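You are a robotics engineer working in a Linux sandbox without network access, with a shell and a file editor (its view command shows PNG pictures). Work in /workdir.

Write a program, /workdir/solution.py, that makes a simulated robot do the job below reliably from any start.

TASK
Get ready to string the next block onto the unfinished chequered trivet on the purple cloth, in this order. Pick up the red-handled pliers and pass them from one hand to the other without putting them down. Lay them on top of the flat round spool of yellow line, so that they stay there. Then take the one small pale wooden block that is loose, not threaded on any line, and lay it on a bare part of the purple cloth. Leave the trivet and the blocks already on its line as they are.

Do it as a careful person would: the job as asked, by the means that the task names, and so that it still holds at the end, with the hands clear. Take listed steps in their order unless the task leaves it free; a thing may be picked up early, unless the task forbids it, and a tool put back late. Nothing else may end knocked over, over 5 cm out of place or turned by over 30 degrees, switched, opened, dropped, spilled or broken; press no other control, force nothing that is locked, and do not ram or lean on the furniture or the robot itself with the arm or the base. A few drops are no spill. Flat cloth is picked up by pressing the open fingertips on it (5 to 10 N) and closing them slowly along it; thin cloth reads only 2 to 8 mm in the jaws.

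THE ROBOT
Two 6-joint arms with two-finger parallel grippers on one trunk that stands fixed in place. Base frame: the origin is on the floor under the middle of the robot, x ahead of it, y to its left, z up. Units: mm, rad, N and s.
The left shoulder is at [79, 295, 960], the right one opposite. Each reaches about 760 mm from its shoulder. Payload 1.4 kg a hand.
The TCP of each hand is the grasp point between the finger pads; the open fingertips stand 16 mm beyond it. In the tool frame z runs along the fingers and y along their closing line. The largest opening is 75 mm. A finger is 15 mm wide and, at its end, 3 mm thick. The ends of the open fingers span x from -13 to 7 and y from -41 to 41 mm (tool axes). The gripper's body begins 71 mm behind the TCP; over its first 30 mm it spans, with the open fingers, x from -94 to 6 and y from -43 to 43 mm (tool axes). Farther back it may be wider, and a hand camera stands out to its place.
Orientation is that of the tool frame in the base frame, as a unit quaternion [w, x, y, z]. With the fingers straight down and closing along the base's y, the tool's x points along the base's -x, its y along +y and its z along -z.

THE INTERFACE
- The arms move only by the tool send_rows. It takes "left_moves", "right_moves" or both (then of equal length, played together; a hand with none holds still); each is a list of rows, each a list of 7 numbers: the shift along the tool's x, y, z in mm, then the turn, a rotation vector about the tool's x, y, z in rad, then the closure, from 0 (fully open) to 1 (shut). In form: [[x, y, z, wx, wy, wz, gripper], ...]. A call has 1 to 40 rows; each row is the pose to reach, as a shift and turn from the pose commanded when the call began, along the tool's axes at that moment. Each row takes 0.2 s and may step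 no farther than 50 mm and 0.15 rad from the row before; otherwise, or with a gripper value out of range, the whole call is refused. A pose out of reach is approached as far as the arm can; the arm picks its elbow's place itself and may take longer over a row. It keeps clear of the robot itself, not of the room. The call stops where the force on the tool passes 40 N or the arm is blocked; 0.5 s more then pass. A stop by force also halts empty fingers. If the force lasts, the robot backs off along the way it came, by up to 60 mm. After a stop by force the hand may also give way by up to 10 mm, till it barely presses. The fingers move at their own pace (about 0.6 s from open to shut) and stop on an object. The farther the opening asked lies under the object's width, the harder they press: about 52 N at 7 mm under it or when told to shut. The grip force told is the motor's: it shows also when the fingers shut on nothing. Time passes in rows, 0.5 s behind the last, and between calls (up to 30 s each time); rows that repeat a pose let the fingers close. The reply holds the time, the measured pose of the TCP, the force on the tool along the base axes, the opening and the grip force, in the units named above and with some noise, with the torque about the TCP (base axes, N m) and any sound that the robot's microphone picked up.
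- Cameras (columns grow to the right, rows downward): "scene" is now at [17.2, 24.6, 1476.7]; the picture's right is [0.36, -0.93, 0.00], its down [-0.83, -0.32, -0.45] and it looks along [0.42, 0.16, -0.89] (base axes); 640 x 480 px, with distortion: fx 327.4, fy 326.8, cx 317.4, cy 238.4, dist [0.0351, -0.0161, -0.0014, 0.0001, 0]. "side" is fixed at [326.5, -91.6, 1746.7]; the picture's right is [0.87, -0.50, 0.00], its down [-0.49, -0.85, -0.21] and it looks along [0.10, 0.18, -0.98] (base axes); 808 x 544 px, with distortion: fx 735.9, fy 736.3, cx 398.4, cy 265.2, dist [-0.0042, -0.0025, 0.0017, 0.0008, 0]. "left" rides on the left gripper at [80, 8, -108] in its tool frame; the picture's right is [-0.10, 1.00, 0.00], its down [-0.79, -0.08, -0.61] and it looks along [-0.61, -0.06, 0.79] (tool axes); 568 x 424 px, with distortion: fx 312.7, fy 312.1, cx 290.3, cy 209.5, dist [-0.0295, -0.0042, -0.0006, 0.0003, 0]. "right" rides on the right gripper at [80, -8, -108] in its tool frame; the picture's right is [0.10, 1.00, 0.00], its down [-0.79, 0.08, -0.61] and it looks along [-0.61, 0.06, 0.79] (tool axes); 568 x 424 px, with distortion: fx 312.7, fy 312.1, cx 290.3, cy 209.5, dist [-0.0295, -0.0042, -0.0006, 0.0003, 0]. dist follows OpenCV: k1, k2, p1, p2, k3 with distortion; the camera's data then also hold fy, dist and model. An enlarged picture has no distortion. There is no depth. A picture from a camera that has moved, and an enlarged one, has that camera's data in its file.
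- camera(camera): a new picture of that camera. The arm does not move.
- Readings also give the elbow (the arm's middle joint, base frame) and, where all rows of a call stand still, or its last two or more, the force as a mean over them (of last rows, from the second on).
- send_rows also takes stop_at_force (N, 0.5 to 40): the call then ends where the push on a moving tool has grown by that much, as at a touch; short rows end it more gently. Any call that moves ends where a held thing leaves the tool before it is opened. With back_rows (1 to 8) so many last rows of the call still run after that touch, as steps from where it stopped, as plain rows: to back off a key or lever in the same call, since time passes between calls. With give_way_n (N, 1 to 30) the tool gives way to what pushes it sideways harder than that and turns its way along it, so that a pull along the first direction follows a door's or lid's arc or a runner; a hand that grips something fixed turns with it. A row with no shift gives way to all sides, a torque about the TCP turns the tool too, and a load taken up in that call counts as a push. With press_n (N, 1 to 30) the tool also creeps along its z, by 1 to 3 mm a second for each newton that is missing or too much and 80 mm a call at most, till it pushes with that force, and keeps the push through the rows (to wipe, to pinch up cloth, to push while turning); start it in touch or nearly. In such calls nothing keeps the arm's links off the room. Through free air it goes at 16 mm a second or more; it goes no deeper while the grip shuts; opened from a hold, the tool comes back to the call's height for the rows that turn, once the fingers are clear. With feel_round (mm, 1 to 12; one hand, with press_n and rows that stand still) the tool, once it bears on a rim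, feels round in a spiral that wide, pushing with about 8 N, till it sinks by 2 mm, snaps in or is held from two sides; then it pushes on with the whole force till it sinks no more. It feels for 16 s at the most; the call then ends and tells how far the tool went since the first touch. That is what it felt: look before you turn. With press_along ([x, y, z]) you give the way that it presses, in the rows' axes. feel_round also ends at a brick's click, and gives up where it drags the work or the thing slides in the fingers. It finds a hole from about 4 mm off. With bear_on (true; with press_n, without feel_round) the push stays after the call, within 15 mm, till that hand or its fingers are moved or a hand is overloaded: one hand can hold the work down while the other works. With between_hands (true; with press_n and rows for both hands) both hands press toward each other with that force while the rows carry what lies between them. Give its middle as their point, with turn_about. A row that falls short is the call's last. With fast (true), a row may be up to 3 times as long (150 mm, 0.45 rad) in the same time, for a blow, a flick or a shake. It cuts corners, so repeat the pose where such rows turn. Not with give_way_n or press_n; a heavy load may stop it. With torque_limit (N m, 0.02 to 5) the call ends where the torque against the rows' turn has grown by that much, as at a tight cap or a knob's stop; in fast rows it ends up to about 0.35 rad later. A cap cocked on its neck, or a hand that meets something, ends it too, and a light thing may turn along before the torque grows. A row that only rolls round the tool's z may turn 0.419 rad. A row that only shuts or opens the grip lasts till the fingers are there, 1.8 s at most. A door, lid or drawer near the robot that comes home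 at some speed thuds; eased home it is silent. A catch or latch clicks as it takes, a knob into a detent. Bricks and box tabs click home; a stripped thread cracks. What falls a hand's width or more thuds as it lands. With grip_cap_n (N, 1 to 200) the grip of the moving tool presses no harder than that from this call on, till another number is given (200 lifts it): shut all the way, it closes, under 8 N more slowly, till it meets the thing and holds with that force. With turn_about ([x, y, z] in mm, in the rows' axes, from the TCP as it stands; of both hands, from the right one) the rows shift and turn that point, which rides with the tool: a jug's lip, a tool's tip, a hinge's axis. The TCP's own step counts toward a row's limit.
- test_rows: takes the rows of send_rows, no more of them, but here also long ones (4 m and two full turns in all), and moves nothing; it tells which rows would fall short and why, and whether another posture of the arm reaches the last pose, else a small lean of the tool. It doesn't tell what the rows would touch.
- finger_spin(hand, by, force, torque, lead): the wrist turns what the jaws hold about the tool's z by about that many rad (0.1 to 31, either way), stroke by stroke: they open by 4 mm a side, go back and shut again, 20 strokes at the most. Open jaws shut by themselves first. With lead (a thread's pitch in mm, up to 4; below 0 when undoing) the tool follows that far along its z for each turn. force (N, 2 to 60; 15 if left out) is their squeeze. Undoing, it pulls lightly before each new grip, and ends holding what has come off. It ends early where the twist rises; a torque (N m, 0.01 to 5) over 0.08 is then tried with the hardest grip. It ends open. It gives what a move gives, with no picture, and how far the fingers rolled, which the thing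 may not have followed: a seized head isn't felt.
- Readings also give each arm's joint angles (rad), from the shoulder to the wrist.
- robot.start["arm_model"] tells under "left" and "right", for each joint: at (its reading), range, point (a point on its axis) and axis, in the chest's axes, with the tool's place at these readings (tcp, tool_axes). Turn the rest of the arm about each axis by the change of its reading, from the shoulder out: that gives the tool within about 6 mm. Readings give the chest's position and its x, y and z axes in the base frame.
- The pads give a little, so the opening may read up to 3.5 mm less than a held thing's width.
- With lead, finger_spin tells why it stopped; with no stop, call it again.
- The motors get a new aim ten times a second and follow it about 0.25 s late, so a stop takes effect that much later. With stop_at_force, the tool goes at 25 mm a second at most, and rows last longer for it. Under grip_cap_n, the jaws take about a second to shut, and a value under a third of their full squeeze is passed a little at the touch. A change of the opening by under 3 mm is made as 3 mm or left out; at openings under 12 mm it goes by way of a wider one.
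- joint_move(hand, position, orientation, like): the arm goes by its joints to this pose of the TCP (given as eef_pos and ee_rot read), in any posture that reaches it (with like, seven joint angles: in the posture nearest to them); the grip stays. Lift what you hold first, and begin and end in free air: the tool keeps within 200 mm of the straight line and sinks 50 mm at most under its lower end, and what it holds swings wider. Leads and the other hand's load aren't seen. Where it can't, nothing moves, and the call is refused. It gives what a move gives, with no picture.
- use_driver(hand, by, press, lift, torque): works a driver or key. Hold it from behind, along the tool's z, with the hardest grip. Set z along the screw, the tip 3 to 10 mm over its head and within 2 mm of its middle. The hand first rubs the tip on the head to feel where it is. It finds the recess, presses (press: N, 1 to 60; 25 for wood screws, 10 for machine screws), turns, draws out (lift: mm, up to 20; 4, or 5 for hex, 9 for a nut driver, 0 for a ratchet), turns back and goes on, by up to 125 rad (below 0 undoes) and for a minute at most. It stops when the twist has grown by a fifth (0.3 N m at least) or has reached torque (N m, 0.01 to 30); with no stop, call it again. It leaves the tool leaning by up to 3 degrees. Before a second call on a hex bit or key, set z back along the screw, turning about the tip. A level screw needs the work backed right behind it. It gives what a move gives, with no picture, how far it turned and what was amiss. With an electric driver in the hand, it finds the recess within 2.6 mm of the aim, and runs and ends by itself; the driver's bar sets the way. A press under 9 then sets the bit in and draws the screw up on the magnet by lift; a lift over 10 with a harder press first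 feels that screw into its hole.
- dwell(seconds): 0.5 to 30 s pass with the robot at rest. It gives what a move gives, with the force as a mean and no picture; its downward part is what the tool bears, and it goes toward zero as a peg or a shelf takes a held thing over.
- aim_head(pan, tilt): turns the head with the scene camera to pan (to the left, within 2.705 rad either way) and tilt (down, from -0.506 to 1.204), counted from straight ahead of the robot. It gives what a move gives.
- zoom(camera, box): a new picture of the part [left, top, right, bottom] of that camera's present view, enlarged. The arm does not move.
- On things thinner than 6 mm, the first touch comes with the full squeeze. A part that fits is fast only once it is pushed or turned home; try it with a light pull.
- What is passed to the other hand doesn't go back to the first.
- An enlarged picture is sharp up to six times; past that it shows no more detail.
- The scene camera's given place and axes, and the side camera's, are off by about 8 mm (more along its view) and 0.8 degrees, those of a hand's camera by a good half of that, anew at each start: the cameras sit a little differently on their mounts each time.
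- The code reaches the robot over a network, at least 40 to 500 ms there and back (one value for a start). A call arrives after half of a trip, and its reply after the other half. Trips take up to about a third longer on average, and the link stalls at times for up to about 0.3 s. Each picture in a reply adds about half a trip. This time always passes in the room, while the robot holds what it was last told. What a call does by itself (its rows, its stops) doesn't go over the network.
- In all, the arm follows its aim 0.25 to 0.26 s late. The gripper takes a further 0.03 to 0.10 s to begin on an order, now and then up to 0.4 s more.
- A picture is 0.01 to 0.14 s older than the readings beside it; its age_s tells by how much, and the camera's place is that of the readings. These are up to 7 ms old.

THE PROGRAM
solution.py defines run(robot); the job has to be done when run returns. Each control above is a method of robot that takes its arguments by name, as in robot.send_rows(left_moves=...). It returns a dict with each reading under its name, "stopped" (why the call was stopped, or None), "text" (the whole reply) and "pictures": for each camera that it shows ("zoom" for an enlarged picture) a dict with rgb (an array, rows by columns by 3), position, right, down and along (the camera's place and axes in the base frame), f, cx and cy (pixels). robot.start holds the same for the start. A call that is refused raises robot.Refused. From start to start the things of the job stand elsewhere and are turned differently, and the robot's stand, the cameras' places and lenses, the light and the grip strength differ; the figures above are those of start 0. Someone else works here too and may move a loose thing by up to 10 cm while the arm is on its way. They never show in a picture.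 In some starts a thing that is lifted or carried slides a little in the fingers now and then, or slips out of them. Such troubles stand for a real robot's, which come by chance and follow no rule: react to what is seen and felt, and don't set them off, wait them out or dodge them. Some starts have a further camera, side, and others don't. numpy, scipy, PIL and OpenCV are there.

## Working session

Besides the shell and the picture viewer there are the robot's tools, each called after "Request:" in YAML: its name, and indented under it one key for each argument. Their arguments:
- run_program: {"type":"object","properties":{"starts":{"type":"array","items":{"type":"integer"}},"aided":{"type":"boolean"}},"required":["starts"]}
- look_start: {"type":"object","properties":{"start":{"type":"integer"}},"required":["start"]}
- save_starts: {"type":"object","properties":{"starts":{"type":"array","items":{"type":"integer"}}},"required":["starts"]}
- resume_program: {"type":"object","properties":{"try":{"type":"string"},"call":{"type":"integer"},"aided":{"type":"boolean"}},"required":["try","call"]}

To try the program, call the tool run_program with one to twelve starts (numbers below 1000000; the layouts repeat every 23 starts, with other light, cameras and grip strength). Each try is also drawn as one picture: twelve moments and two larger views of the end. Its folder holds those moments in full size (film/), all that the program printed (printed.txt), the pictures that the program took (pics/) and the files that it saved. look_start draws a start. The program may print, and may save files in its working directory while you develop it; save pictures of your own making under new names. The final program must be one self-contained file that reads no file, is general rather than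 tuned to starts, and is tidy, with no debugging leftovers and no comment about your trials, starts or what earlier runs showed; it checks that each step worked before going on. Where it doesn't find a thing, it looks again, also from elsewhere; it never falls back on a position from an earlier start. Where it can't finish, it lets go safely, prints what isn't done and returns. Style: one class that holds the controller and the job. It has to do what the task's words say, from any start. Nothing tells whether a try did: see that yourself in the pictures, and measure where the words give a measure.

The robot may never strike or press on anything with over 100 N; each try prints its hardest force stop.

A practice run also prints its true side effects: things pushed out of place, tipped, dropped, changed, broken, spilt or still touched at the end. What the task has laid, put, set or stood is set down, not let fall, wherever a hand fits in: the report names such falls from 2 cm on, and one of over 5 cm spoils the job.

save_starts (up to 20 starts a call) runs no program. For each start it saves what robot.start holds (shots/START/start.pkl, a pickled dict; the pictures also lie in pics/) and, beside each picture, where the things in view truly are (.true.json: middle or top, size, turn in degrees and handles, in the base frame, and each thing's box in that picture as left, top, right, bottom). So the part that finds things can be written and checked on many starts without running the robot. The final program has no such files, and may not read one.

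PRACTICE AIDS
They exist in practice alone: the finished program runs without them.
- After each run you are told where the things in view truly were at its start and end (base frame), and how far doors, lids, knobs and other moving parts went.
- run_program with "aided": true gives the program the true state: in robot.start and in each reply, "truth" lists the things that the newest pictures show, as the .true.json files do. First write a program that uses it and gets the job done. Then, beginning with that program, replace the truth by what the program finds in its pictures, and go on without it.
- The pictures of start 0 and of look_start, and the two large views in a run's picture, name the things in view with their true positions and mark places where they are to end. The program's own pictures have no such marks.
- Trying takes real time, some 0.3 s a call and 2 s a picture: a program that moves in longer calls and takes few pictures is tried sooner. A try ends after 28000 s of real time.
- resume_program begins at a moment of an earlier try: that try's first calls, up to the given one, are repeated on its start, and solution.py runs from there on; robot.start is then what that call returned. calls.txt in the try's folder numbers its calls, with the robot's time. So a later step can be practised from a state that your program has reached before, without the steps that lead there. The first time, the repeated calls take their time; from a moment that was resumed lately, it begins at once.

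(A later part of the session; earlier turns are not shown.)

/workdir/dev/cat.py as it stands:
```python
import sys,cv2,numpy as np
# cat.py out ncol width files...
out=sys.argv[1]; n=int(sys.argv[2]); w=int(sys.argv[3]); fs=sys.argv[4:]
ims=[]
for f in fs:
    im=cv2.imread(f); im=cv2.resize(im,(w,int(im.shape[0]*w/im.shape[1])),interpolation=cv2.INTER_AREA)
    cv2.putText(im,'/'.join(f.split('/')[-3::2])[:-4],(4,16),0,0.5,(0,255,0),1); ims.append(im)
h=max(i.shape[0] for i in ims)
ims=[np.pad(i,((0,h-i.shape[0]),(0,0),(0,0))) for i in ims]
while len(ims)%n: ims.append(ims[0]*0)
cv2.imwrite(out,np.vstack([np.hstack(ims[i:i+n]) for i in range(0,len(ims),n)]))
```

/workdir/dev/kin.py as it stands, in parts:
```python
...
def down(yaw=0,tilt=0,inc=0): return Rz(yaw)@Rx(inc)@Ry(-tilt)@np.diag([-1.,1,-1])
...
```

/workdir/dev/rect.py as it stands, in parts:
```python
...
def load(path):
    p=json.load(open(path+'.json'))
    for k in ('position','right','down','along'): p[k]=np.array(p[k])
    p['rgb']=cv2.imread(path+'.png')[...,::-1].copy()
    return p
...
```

View /workdir/dev/m1.png

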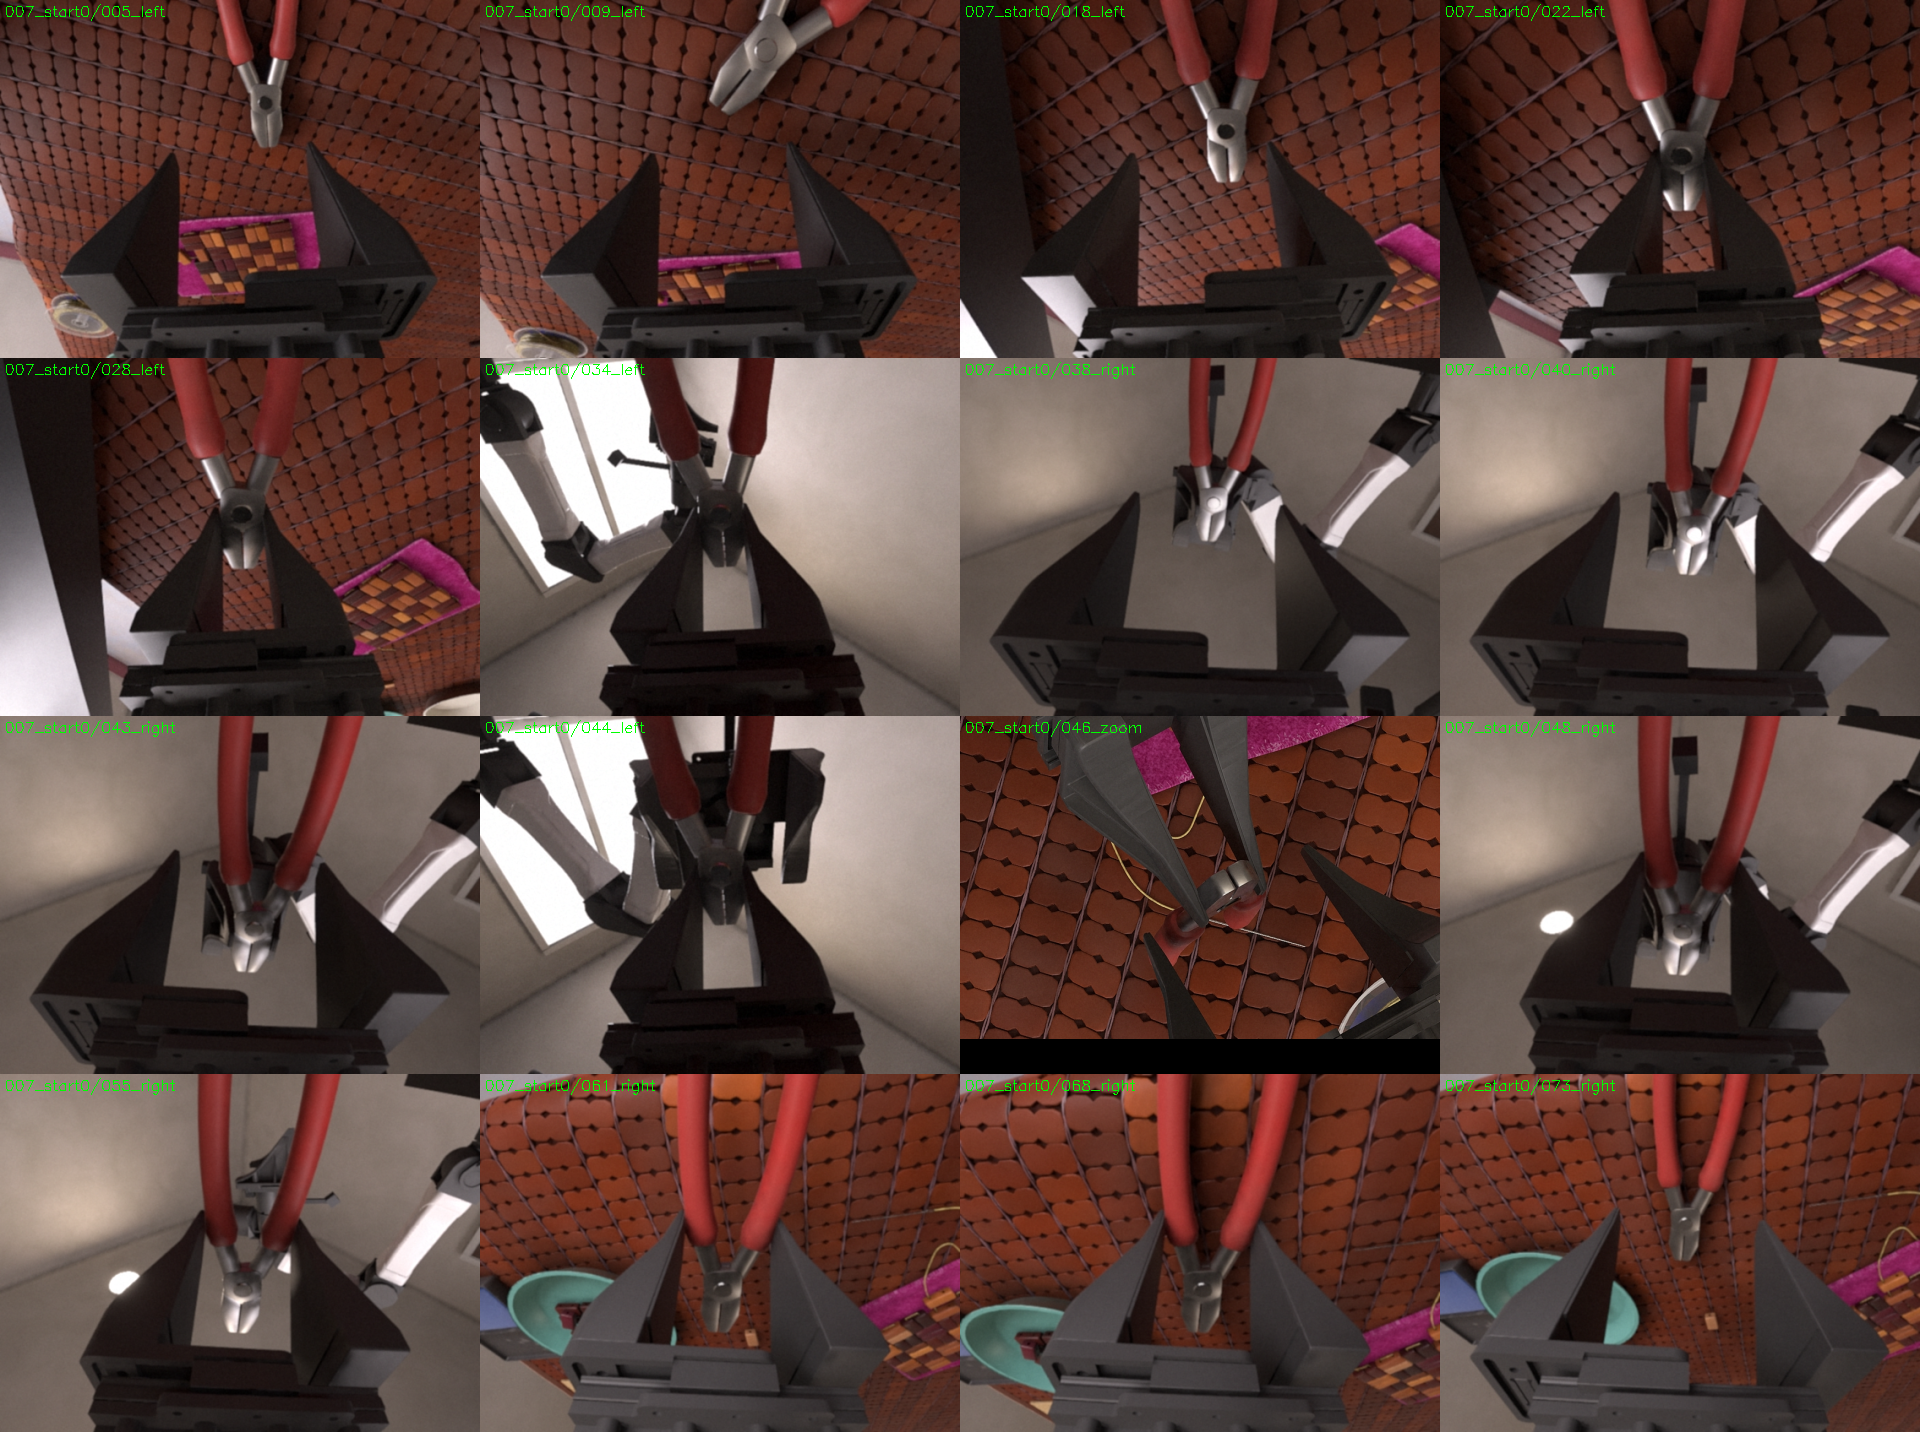

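View /workdir/start0/pics/000_side.png

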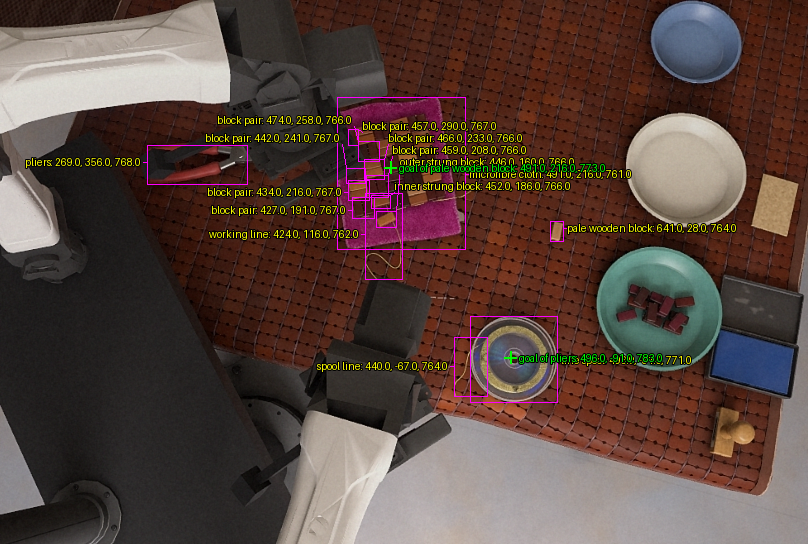

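View /workdir/start0/pics/000_scene.png

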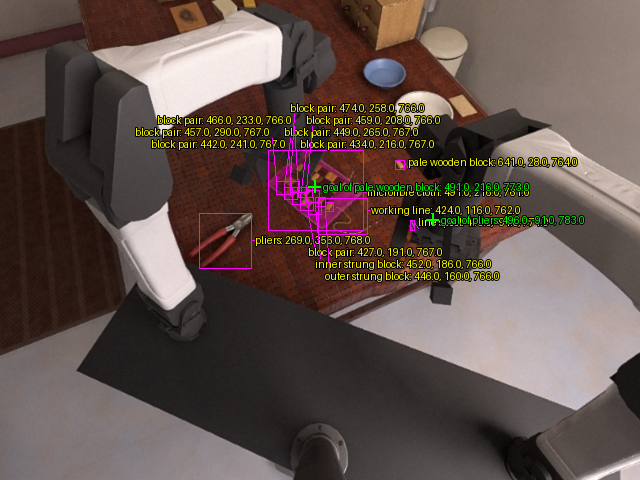

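```bash
cd /workdir; cat > dev/summ2.py <<'E'
import json,glob,pickle,numpy as np
for s in range(23):
    T={}
    for f in glob.glob(f'shots/{s}/pics/*.true.json')+glob.glob(f'shots/{s+23}/pics/*.true.json'):
        j=json.load(open(f)); j=j if isinstance(j,list) else j.get('things',j)
        for t in j: T.setdefault(t['name'],t)
    d=pickle.load(open(f'shots/{s}/start.pkl','rb'))
    g=lambda n:(f"{T[n]['centre'][0]:.0f},{T[n]['centre'][1]:.0f}/{T[n].get('yaw',0):.0f}" if n in T else '-').ljust(14)
    print(s,'P',g('pliers'),'S',g('line spool'),'B',g('pale wooden block'),'C',g('microfibre cloth'),'L',np.round(d['left_eef_pos']).astype(int),'R',np.round(d['right_eef_pos']).astype(int),d['head pan, tilt'])
print(sorted(T)); print(T['microfibre cloth'],T['pale wooden block'],T['line spool'],T['pliers'])
E
python dev/summ2.py; python dev/cat.py dev/m1.png 4 480 $(for s in 1 3 5 7 8 9 11 12 13 14 15 16 17 18 19 21; do echo shots/$s/pics/000_side.png; done)
```

```text
0 P 269,356/-23    S 496,-91/-9     B 641,28/-134    C 491,216/0      L [330 214 977] R [266 -56 960] [0.37, 1.101]
1 P 231,412/50     S 483,-91/-12    B 610,89/79      C 491,216/0      L [ 316  237 1011] R [320 -96 939] [0.075, 1.201]
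2 P 277,325/122    S 589,-66/-101   B 643,120/-136   C 562,216/0      L [348 183 939] R [ 370 -134  939] [0.323, 1.15]
3 P 271,418/121    S 583,-72/70     B 700,93/-146    C 562,216/0      L [323 226 979] R [ 312 -116  980] [0.232, 0.911]
4 P 292,302/-151   S 507,-61/-3     B 683,146/11     C 491,216/0      L [376 274 939] R [326 -67 940] [0.105, 1.086]
5 P 228,334/-47    S 602,40/57      B 709,131/30     C 491,216/0      L [ 298  258 1010] R [270 -40 939] [0.237, 0.979]
6 P 369,412/160    S 537,-39/101    B 643,47/-141    C 491,216/0      L [355 172 937] R [269 -50 938] [0.318, 0.939]
7 P 228,317/-46    S 557,-103/35    B 709,-11/85     C 562,216/0      L [ 292  162 1018] R [318 -96 939] [0.105, 1.037]
8 P 322,297/-93    S 618,-54/124    B 711,-13/-103   C 562,216/0      L [361 219 959] R [263 -71 976] [0.218, 0.946]
9 P 261,399/-40    S 462,-32/138    B 648,144/165    C 456,251/0      L [ 315  235 1008] R [272 -29 938] [0.48, 0.958]
10 P 271,441/-113   S 451,-52/62     B 600,71/149     C 456,251/0      L [292 162 984] R [320 -92 939] [0.541, 0.918]
11 P 249,446/-75    S 498,-86/109    B 561,46/63      C 491,216/0      L [300 553 940] R [324 -81 939] [0.569, 1.159]
12 P 271,432/-25    S 566,-11/-78    B 676,28/15      C 491,216/0      L [338 251 938] R [ 315 -105  980] [0.492, 1.124]
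13 P 262,303/-165   S 506,-79/-57    B 662,0/-81      C 491,216/0      L [383 213 939] R [319 -95 939] [0.428, 1.045]
14 P 168,451/-97    S 407,-93/-126   B 551,161/-34    C 421,216/0      L [278 577 940] R [329 -60 939] [0.291, 1.065]
15 P 593,298/-18    S 498,-179/96    B 618,-202/94    C 550,55/0       L [366 470 940] R [ 340 -199  938] [0.147, 1.1]
16 P 310,410/150    S 502,-62/21     B 617,16/-38     C 491,216/0      L [351 231 937] R [327 -67 939] [0.283, 0.843]
17 P 358,454/103    S 540,-102/49    B 703,55/67      C 562,216/0      L [296 154 978] R [321 -89 970] [0.264, 0.822]
18 P 227,465/40     S 536,-27/-126   B 715,108/119    C 527,251/0      L [281 569 940] R [267 -53 994] [0.305, 0.859]
19 P 285,385/-177   S 509,-78/167    B 602,44/-143    C 491,216/0      L [ 284  175 1013] R [264 -62 997] [0.127, 1.14]
20 P 333,372/155    S 552,-94/142    B 714,142/-103   C 562,216/0      L [ 295  155 1018] R [260 -79 983] [0.407, 0.888]
21 P 324,428/139    S 487,13/139     B 674,79/-177    C 491,286/0      L [ 317  279 1005] R [270 -47 987] [0.36, 0.887]
22 P 206,435/-22    S 583,-22/-38    B 535,62/169     C 527,251/0      L [284 568 940] R [265 -64 980] [0.476, 1.129]
['block pair', 'line spool', 'microfibre cloth', 'outer strung block', 'pale wooden block', 'pliers', 'spool line', 'threading needle', 'working line']
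{'name': 'microfibre cloth', 'centre': [527.0, 251.0, 761.0], 'corners': [[562.0, 129.0, 762.0], [636.0, 317.0, 762.0], [492.0, 372.0, 762.0], [416.0, 188.0, 762.0]], 'top_z': 762.0, 'own_corners': [[492.0, 372.0, 762.0], [416.0, 188.0, 762.0], [562.0, 129.0, 762.0], [636.0, 317.0, 762.0]], 'lies_open': 1.0, 'box': [377, 263, 517, 382]} {'name': 'pale wooden block', 'centre': [535.0, 62.0, 764.0], 'size': [25.0, 13.0, 8.0], 'yaw': 169.0, 'tilt': 0, 'foot_top_z': [760.0, 768.0], 'box': [349, 380, 361, 398]} {'name': 'line spool', 'centre': [583.0, -22.0, 771.0], 'size': [111.0, 111.0, 22.0], 'yaw': -38.0, 'tilt': 0, 'foot_top_z': [760.0, 782.0], 'box': [291, 409, 362, 483]} {'name': 'pliers', 'centre': [206.0, 435.0, 768.0], 'size': [173.0, 40.0, 16.0], 'yaw': -22.0, 'tilt': 1, 'foot_top_z': [758.0, 777.0], 'handles': [[171.0, 457.0, 767.0]], 'box': [408, 76, 446, 159]}
```

View /workdir/dev/m1.png

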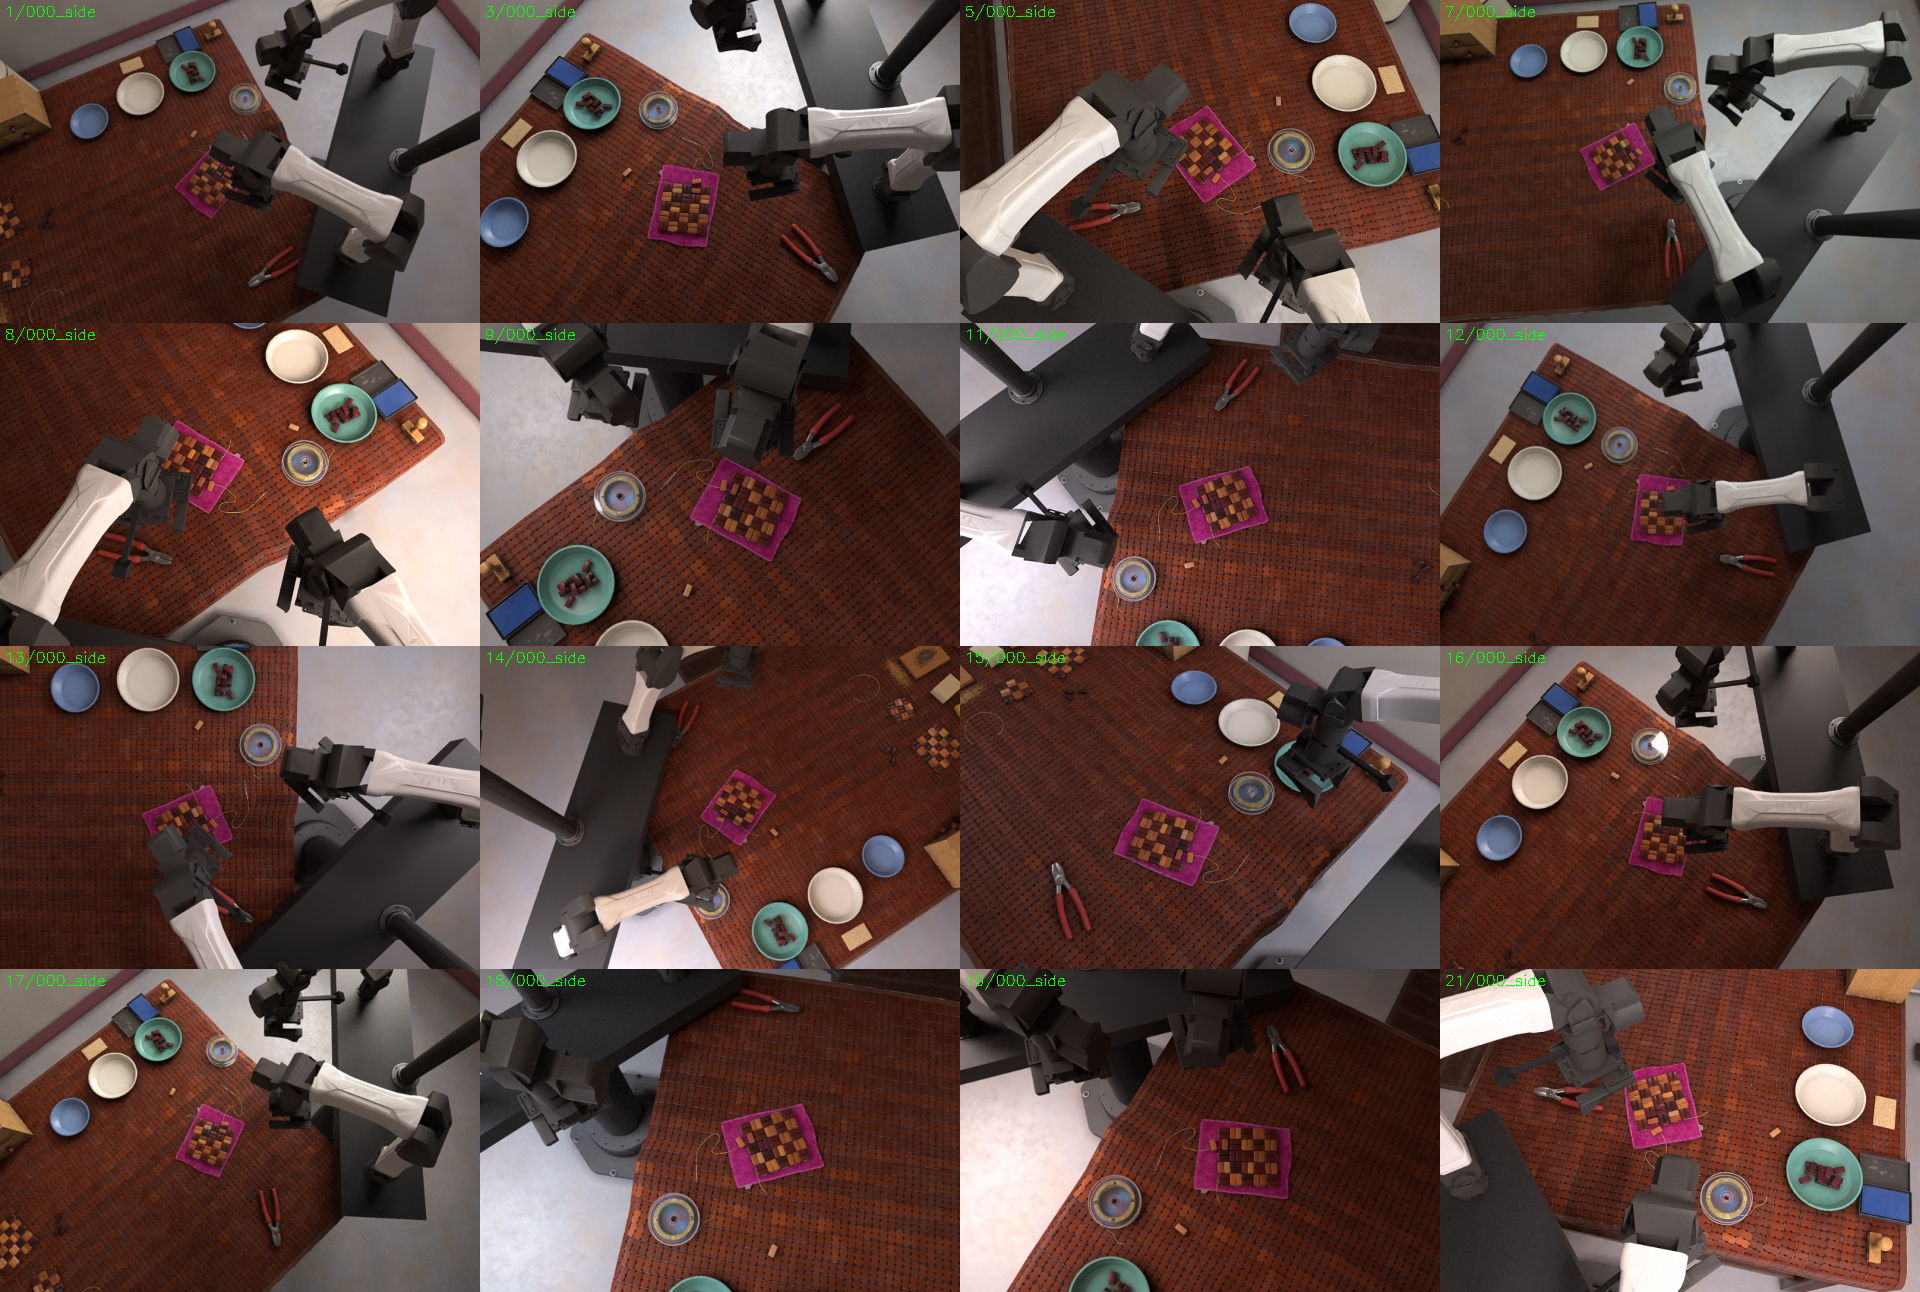

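```bash
cd /workdir; cat runs/007_start0/dbg.txt | grep -v truth | cut -c1-170 | head -70; tail -c 900 runs/007_start0/printed.txt; ls runs/007_start0; python - <<'E'
import sys; sys.path.insert(0,'dev')
import pickle,numpy as np
L=pickle.load(open('runs/007_start0/log.pkl','rb'))
print([ (i,l['cam'][0],l['tag']) for i,l in enumerate(L)])
print(L[5]['st']['text'])
E
```

```text
travel right 4.8 [ 330 -330  950] err [-1.   0.9  0.1] [ 0.1 -0.  -0.2] F [4.0, -0.5, 0.4] 75.0 0.1
travel left 7.8 [312. 329. 856.] err [-0.9  0.   0.9] [0.  0.  0.2] F [5.3, -1.4, -0.8] 75.0 0.0
line left 9.7 [312. 329. 831.] err [-0.7 -0.3 -0.8] [-0.   0.4 -0.1] F [-0.7, 0.2, 1.8] 75.0 0.1
line left 11.5 [312. 329. 806.] err [-1.5 -0.7 -0.7] [-0.   0.4 -0.2] F [-0.1, -0.1, 2.0] 75.0 0.0
line left 13.7 [312. 329. 856.] err [1.7 0.3 1.2] [-0.  -0.1  0. ] F [0.4, -0.5, -2.4] 75.0 0.0
travel left 16.7 [264. 365. 856.] err [1.5 0.9 0.7] [ 0.1 -0.2 -0.1] F [3.5, -1.3, -0.1] 75.0 0.0
line left 18.5 [264. 365. 831.] err [-0.8 -0.1 -0.8] [-0.1  0.3  0.2] F [-0.4, 0.7, 1.6] 75.0 0.0
line left 20.4 [264. 365. 806.] err [-0.5 -0.1 -0.4] [-0.   0.6 -0.1] F [-0.7, -0.1, 2.0] 75.0 0.0
line left 22.8 [264. 365. 772.] err [-1.9 -0.1  5.2] [ 0.1  0.8 -0. ] F [-3.6, -0.8, 11.4] 74.7 0.0
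grip left 24.2 24.3 52.3 [269.5, 366.8, 776.3] F [-0.4, 1.8, 8.7] [3.5, 1.2, 1.7]
line left 26.9 [264. 365. 856.] err [ 0.3 -3.1 -2.8] [-1.   0.1 -0. ] F [-1.4, -0.6, -5.2] 24.3 51.9
line left 27.9 [264. 365. 856.] err [-0.3 -2.4 -1.6] [-0.9  0.1 -0. ] F [2.1, 1.2, -3.6] 24.3 52.2
line left 28.9 [264. 365. 856.] err [-0.8 -2.  -1.6] [-1.   0.2 -0. ] F [1.9, -0.7, -4.0] 24.3 52.0
line left 30.0 [264. 365. 856.] err [ 0.2 -1.2 -0.4] [-0.9  0.1 -0. ] F [0.0, -2.6, -3.5] 24.3 51.8
travel left 38.5 [420.  20. 980.] err [-0.3  4.1 -7.7] [0.9 2.7 0.4] F [-2.4, 1.2, -3.2] 24.0 52.0
line left 39.5 [420.  20. 980.] err [ 0.5  1.9 -3.3] [0.6 2.1 0.3] F [2.9, -0.1, -5.7] 24.0 51.9
line left 40.5 [420.  20. 980.] err [-0.7  2.  -4.5] [0.8 2.6 0.2] F [1.4, -0.7, -6.7] 24.0 52.4
line left 41.4 [420.  20. 980.] err [-1.2  1.5 -4.9] [0.8 3.1 0.1] F [-0.2, 0.1, 1.6] 24.0 51.9
travel right 48.4 [420. -76. 930.] err [-1.3 -0.1 -2.3] [ 0.1  1.1 -0.2] F [0.2, -0.7, 1.7] 75.0 0.1
line right 49.4 [420. -76. 930.] err [-0.2 -0.1 -0.7] [0.1 0.3 0. ] F [-3.1, -0.3, -0.6] 75.0 0.0
line right 51.4 [420. -31. 930.] err [ 0.2 -0.2  1.9] [ 0.3 -0.1 -0. ] F [-3.3, -2.3, 0.3] 75.0 0.1
line right 53.6 [420.   4. 930.] err [-0.2  0.3  0.9] [ 0.4 -0.1  0.1] F [-4.0, -1.4, 2.3] 75.0 0.1
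grip right 57.1 47.6 52.0 [417.3, 4.9, 928.0] F [-0.7, 0.1, -1.3] [-3.8, -1.8, 0.5]
grip left 58.9 74.6 0.0 [420.8, 20.9, 975.6] F [0.9, -0.1, -2.1] [-0.4, -0.4, -0.1]
line left 61.2 [420.  90. 980.] err [ 1.4  0.  11. ] [0.1 0.7 0.1] F [3.5, -1.2, -2.1] 74.6 0.0
travel left 68.2 [350 420 950] err [ 3.2 -0.3 12.4] [-0.2 -0.3 -0.1] F [0.3, -0.6, -1.7] 74.6 0.1
   ODD None ['heard: thud, thud, thud']
travel right 74.7 [496. -91. 838.] err [-0.9  0.3 -6.4] [-0.   0.5  0.3] F [-12.4, -6.6, -0.2] 47.6 51.9
line right 75.7 [496. -91. 838.] err [-1.9 -1.6 -6.6] [-0.3  0.8 -0. ] F [7.5, 3.3, -0.3] 47.6 52.3
line right 76.7 [496. -91. 838.] err [4.8 1.6 7. ] [ 0.5 -0.8 -0.1] F [8.5, 4.0, -0.8] 47.6 52.2
line right 77.8 [496. -91. 838.] err [-1.9 -0.9 -5.4] [-0.3  0.7 -0. ] F [14.7, 6.4, -0.6] 47.6 52.4
line right 79.6 [496. -91. 810.] err [-1.9 -1.  -2.7] [-0.2  0.5 -0. ] F [-4.9, -2.6, 0.0] 47.6 52.3
line right 80.6 [496. -91. 810.] err [4.2 1.5 4.2] [ 0.4 -0.8 -0.2] F [10.0, 4.8, 0.4] 47.6 52.4
line right 81.6 [496. -91. 810.] err [-3.1 -1.5 -7.1] [-0.3  0.6 -0.2] F [-0.8, -0.4, -0.7] 47.6 51.8
line right 82.6 [496. -91. 810.] err [0.7 0.  2.3] [ 0.1 -0.1  0.1] F [1.2, 1.6, 0.1] 47.6 52.1
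line right 84.6 [496. -91. 792.] err [-0.6 -0.5  0. ] [-0.   0.2 -0.2] F [-0.9, 0.2, -0.5] 47.6 51.7
grip right 86.2 74.6 0.1 [495.4, -91.7, 791.9] F [0.3, -1.5, -1.0] [-0.8, -1.2, 0.9]
line right 88.3 [496. -91. 838.] err [0.2 0.  6.6] [-0.  -0.   0.1] F [-9.0, -4.6, -3.4] 74.6 0.1
calls.txt
dbg.txt
film
film.png
log.pkl
pics
printed.txt
solution.py
[(0, 's', ''), (1, 'l', 'hover'), (2, 'l', 'low'), (3, 'l', 'low'), (4, 'l', 'hover'), (5, 'l', 'low'), (6, 'l', 'low'), (7, 'l', 'gripped'), (8, 'l', 'lifted'), (9, 'l', 'offer'), (10, 'r', 'face'), (11, 'r', 'near'), (12, 'r', 'in'), (13, 'l', 'in'), (14, 's', ''), (15, 's', 'z'), (16, 'r', 'both'), (17, 'r', 'taken'), (18, 'r', 'taken2'), (19, 'r', 'over'), (20, 'r', 'down'), (21, 'r', 'open'), (22, 'r', 'up'), (23, 's', 'end')]
time: 18.5
left_eef_pos: [263.2, 365.0, 830.2]
left_ee_rot: [-0.002, 0.543, 0.84, -0.002]
left_contact_force: [-0.4, 0.7, 1.6]
left_ft_torque: [-0.01, 0.06, -0.05]
left_opening: 75.0
left_grip_force: 0.0
left_joint angles: [-0.112, 0.016, 0.0, 2.45, 0.682, 1.571, -1.26]
left_elbow: [84.0, 303.0, 1224.1]
right_eef_pos: [328.8, -329.2, 949.9]
right_ee_rot: [0.1, 0.002, 0.995, 0.001]
right_contact_force: [2.8, 0.2, 0.9]
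right_ft_torque: [0.0, 0.06, -0.08]
right_opening: 75.0
right_grip_force: 0.0
right_joint angles: [-0.106, -0.017, 0.0, 1.948, 1.012, 1.548, -0.099]
right_elbow: [75.0, -302.2, 1224.1]
left joints allow a turn about the tool's z of: [0.698, -3.665]
chest position: [0.0, 0.1, 959.9]
chest axes: [[1.0, 0.0, 0.0], [0.0, 1.0, 0.0], [0.0, 0.0, 1.0]]
head pan, tilt: [0.37, 1.101]
```

```bash
mkdir -p /workdir/dev/parts; cd /workdir/dev/parts; cat > a_geom.py <<'E'
"""Pass the pliers from hand to hand, lay them on the spool, then lay the loose block on the cloth.

Lengths are in mm and angles in rad.  A pose is a pair (position, axes); the geometric helpers
take whole arrays of poses, so that many candidates can be judged at once.
"""
import cv2
import numpy as np
from scipy.spatial.transform import Rotation

UP = np.array([0.0, 0.0, 1.0])
SIDE = {"left": 1, "right": -1}
OTHER = {"left": "right", "right": "left"}

# The robot.
UPPER_ARM, FOREARM, WRIST, HAND, TCP_OFFSET, ELBOW_BEND = 264.0, 252.2, 74.0, 166.3, 44.0, 0.2402
JOINT_LOW = np.array([-2.583, -1.536, 0.035, -1.536, 0.035, -2.059])
JOINT_HIGH = np.array([3.019, 2.059, 3.054, 1.536, 3.107, 2.059])
JOINT_PLAY = np.array([4, 12, 8, 4, 4, 5]) * 1e-3          # what friction holds each joint back by
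JOINT_STIFFNESS = np.array([80, 80, 80, 12, 12, 12]) * 1e3   # N mm a rad
PLATE = np.array([[-70.0, -432.0, 830.0], [170.0, 432.0, 895.0]])   # the arms' mounting plate
FULL_OPENING = 75.0

# The things.
TABLE = 760.0
WEAVE = np.array([17.0, 14.87])                             # pitch of the table mat's tiles
MAP_ORIGIN, MAP_CELL, MAP_SHAPE = np.array([100.0, -600.0]), 2.0, (700, 450)


def unit(vectors):
    return vectors / np.maximum(np.linalg.norm(vectors, axis=-1, keepdims=True), 1e-9)


def dot(a, b):
    return np.sum(a * b, axis=-1)


def heading(angle):
    """The level unit vector at this angle from the base's x."""
    return np.stack([np.cos(angle), np.sin(angle), np.zeros_like(angle)], -1)


def turned(vectors):
    """Rotation matrices of rotation vectors."""
    vectors = np.asarray(vectors, float)
    return Rotation.from_rotvec(vectors.reshape(-1, 3)).as_matrix().reshape(vectors.shape + (3,))


def turn_of(axes):
    """Rotation vectors of rotation matrices."""
    return Rotation.from_matrix(axes.reshape(-1, 3, 3)).as_rotvec().reshape(axes.shape[:-1])


def placed(pose, points):
    """Points given in the frame of a pose, in the frame that the pose is given in."""
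    return pose[0][..., None, :] + points @ np.swapaxes(pose[1], -1, -2)


def compose(outer, inner):
    return outer[0] + dot(outer[1], inner[0][..., None, :]), outer[1] @ inner[1]


def inverse(pose):
    axes = np.swapaxes(pose[1], -1, -2)
    return -dot(axes, pose[0][..., None, :]), axes


def pointing_down(yaw, tilt=0.0):
    """Tool axes with level jaws, the camera on the side opposite to yaw and the fingers tilted towards yaw."""
    yaw, tilt = np.broadcast_arrays(np.asarray(yaw, float), np.asarray(tilt, float))
    z = np.sin(tilt)[..., None] * heading(yaw) - np.cos(tilt)[..., None] * UP
    y = heading(yaw + np.pi / 2)
    return np.stack([np.cross(y, z), y, z], -1)


def arm_base(hand):
    return np.array([60.0, 300.0 * SIDE[hand], 960.0])


def forward(hand, q):
    """The tool's pose and the places of shoulder, elbow, wrist and hand joint at these joint angles."""
    side = SIDE[hand]
    out = heading(-side * q[..., 0])

    def link(pitch):
        return np.sin(pitch)[..., None] * out + np.cos(pitch)[..., None] * UP

    pitch = q[..., 1] + q[..., 2] + q[..., 3]
    shoulder = arm_base(hand) + 20 * out
    elbow = shoulder + UPPER_ARM * link(q[..., 1])
    wrist = elbow + FOREARM * link(q[..., 1] + q[..., 2] - ELBOW_BEND)
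    knuckle = wrist + WRIST * link(pitch)
    swing, roll = side * (q[..., 4:5] - np.pi / 2), -side * q[..., 5:6]
    z = np.cos(swing) * link(pitch) + np.sin(swing) * np.cross(UP, out)
    unrolled = link(pitch + np.pi / 2)
    x = np.cos(roll) * unrolled + np.sin(roll) * np.cross(z, unrolled)
    pose = knuckle + HAND * z + TCP_OFFSET * x, np.stack([x, np.cross(z, x), z], -1)
    return pose, (shoulder, elbow, wrist, knuckle)


def solve_arm(hand, pose):
    """Joint angles for a tool pose, and the room left to the arm's limits in mm (below 0: out of reach)."""
    side = SIDE[hand]
    x, z = pose[1][..., 0], pose[1][..., 2]
    knuckle = pose[0] - TCP_OFFSET * x - HAND * z - arm_base(hand)
    azimuth = np.arctan2(knuckle[..., 1], knuckle[..., 0])
    out = heading(azimuth)
    swing = np.arcsin(np.clip(dot(z, np.cross(UP, out)), -1, 1))
    pitch = np.arctan2(dot(z, out), z[..., 2]) % (2 * np.pi)
    ahead, above = dot(knuckle, out) - 20 - WRIST * np.sin(pitch), knuckle[..., 2] - WRIST * np.cos(pitch)
    span = np.hypot(ahead, above)
    bend = np.arccos(np.clip((span ** 2 - UPPER_ARM ** 2 - FOREARM ** 2) / (2 * UPPER_ARM * FOREARM), -1, 1))
    lean = np.arctan2(ahead, above) - np.arctan2(FOREARM * np.sin(bend), UPPER_ARM + FOREARM * np.cos(bend))
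    unrolled = np.cos(pitch)[..., None] * out - np.sin(pitch)[..., None] * UP
    roll = np.arctan2(dot(x, np.cross(z, unrolled)), dot(x, unrolled))
    elbow = bend + ELBOW_BEND
    q = np.stack([-side * azimuth, lean, elbow, pitch - lean - elbow, np.pi / 2 + side * swing, -side * roll], -1)
    return q, np.minimum(UPPER_ARM + FOREARM - span, joint_room(q))


def joint_room(q):
    """How far the joints are from their ends, as the way of a point 100 mm from the axis."""
    return 100 * np.minimum(q - JOINT_LOW, JOINT_HIGH - q).min(-1)


def sag(hand, q, weight):
    """How far a weight at the TCP (N) deflects each joint."""
    height = forward(hand, q)[0][0][..., 2:]
    nudged = forward(hand, q[..., None, :] + 1e-3 * np.eye(6))[0][0][..., 2]
    return -weight * (nudged - height) / 1e-3 / JOINT_STIFFNESS


def fingertips(opening):
    return np.array([[x, side * (opening / 2 + 1.5), 16.0] for side in (-1, 1) for x in (-8, 7)])


def hand_hull(opening):
    """Points that span the gripper behind its fingertips, with its motor and camera (tool frame)."""
    finger = [(8, 17, -20), (9, 33, -55), (9, 33, -68), (-29, 7, -11), (-50, 10, -38), (-91, 10, -52)]
    points = [(x, side * (opening / 2 + y), z) for side in (-1, 1) for x, y, z in finger]
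    points += [(x, y, z) for x in (-94, -44, 6) for y in (-43, 0, 43) for z in (-71, -100)]
    points += [(-44 + 34 * np.cos(a), 34 * np.sin(a), z) for a in np.arange(6) * np.pi / 3 for z in (-140, -185)]
    points += [(x, y, z) for y in (-22, 22) for x, z in ((103, -114), (84, -99), (90, -132))]
    return np.array(points + [(30, 0, -112), (57, 0, -112)], float)


def off_segment(points, start, end):
    """Distance of points from a segment."""
    start, along = start[..., None, :], (end - start)[..., None, :]
    share = np.clip(dot(points - start, along) / dot(along, along), 0, 1)
    return np.linalg.norm(points - start - share[..., None] * along, axis=-1)


def off_plate(points):
    """Distance of points from the mounting plate, below 0 inside it."""
    beyond = np.maximum(PLATE[0] - points, points - PLATE[1])
    return np.linalg.norm(np.maximum(beyond, 0), axis=-1) + np.minimum(beyond.max(-1), 0)


def on_map(layer, points):
    """A map layer's values under these points."""
    cell = np.rint((points[..., :2] - MAP_ORIGIN) / MAP_CELL).astype(int)
    return layer[np.clip(cell[..., 1], 0, MAP_SHAPE[0] - 1), np.clip(cell[..., 0], 0, MAP_SHAPE[1] - 1)]


def short_of(value, wanted):
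    return np.maximum(wanted - value, 0)


def minimise(cost, start, spread, rounds=12, count=200):
    """Cross-entropy search.  cost takes an array of candidates; gives the best one and its cost."""
    random = np.random.default_rng(0)
    best = mean = np.asarray(start, float)
    covariance = np.diag(np.square(np.broadcast_to(spread, best.shape)) + 1e-12)
    for _ in range(rounds):
        steps = random.standard_normal((count, len(best))) @ np.linalg.cholesky(covariance).T
        candidates = np.vstack([best, mean + steps])
        costs = cost(candidates)
        elite = candidates[np.argsort(costs)[:count // 8]]
        covariance = 0.25 * covariance + 0.75 * (elite - mean).T @ (elite - mean) / len(elite)
        best, mean = elite[0], elite.mean(0)
    return best, costs.min()
E
cd /workdir; cat > dev/t1.py <<'E'
exec(open('/workdir/dev/parts/a_geom.py').read())
import sys; sys.path.insert(0,'dev'); import kin
rng=np.random.default_rng(1)
q=JOINT_LOW+(JOINT_HIGH-JOINT_LOW)*rng.random((5,6)); q[:,1]=abs(q[:,1])/2; q[:,2]=q[:,2]/2+.3
for h in SIDE:
    (p,R),j=forward(h,q)
    for i in range(5):
        p1,R1,j1=kin.fk(h,q[i]); print(abs(p1-p[i]).max().round(6),abs(R1-R[i]).max().round(6),abs(solve_arm(h,(p,R))[0][i]-kin.ik(h,p1,R1)[0]).max().round(6),end=' | ')
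print(abs(pointing_down(.3,.4)-kin.down(.3,.4)).max())
q,_=solve_arm('right',(np.array([496,-91,838.]),pointing_down(.45,.1))); print(forward('right',q+sag('right',q,2.5))[0][0])
E
python dev/t1.py
```

```text
0.0 0.0 0.0 | 0.0 0.0 0.0 | 0.0 0.0 0.0 | 0.0 0.0 0.0 | 0.0 0.0 0.0 | 0.0 0.0 0.0 | 0.0 0.0 0.0 | 0.0 0.0 0.0 | 0.0 0.0 0.0 | 0.0 0.0 0.0 | 1.1102230246251565e-16
[493.60999272 -92.14002827 829.54538875]
```

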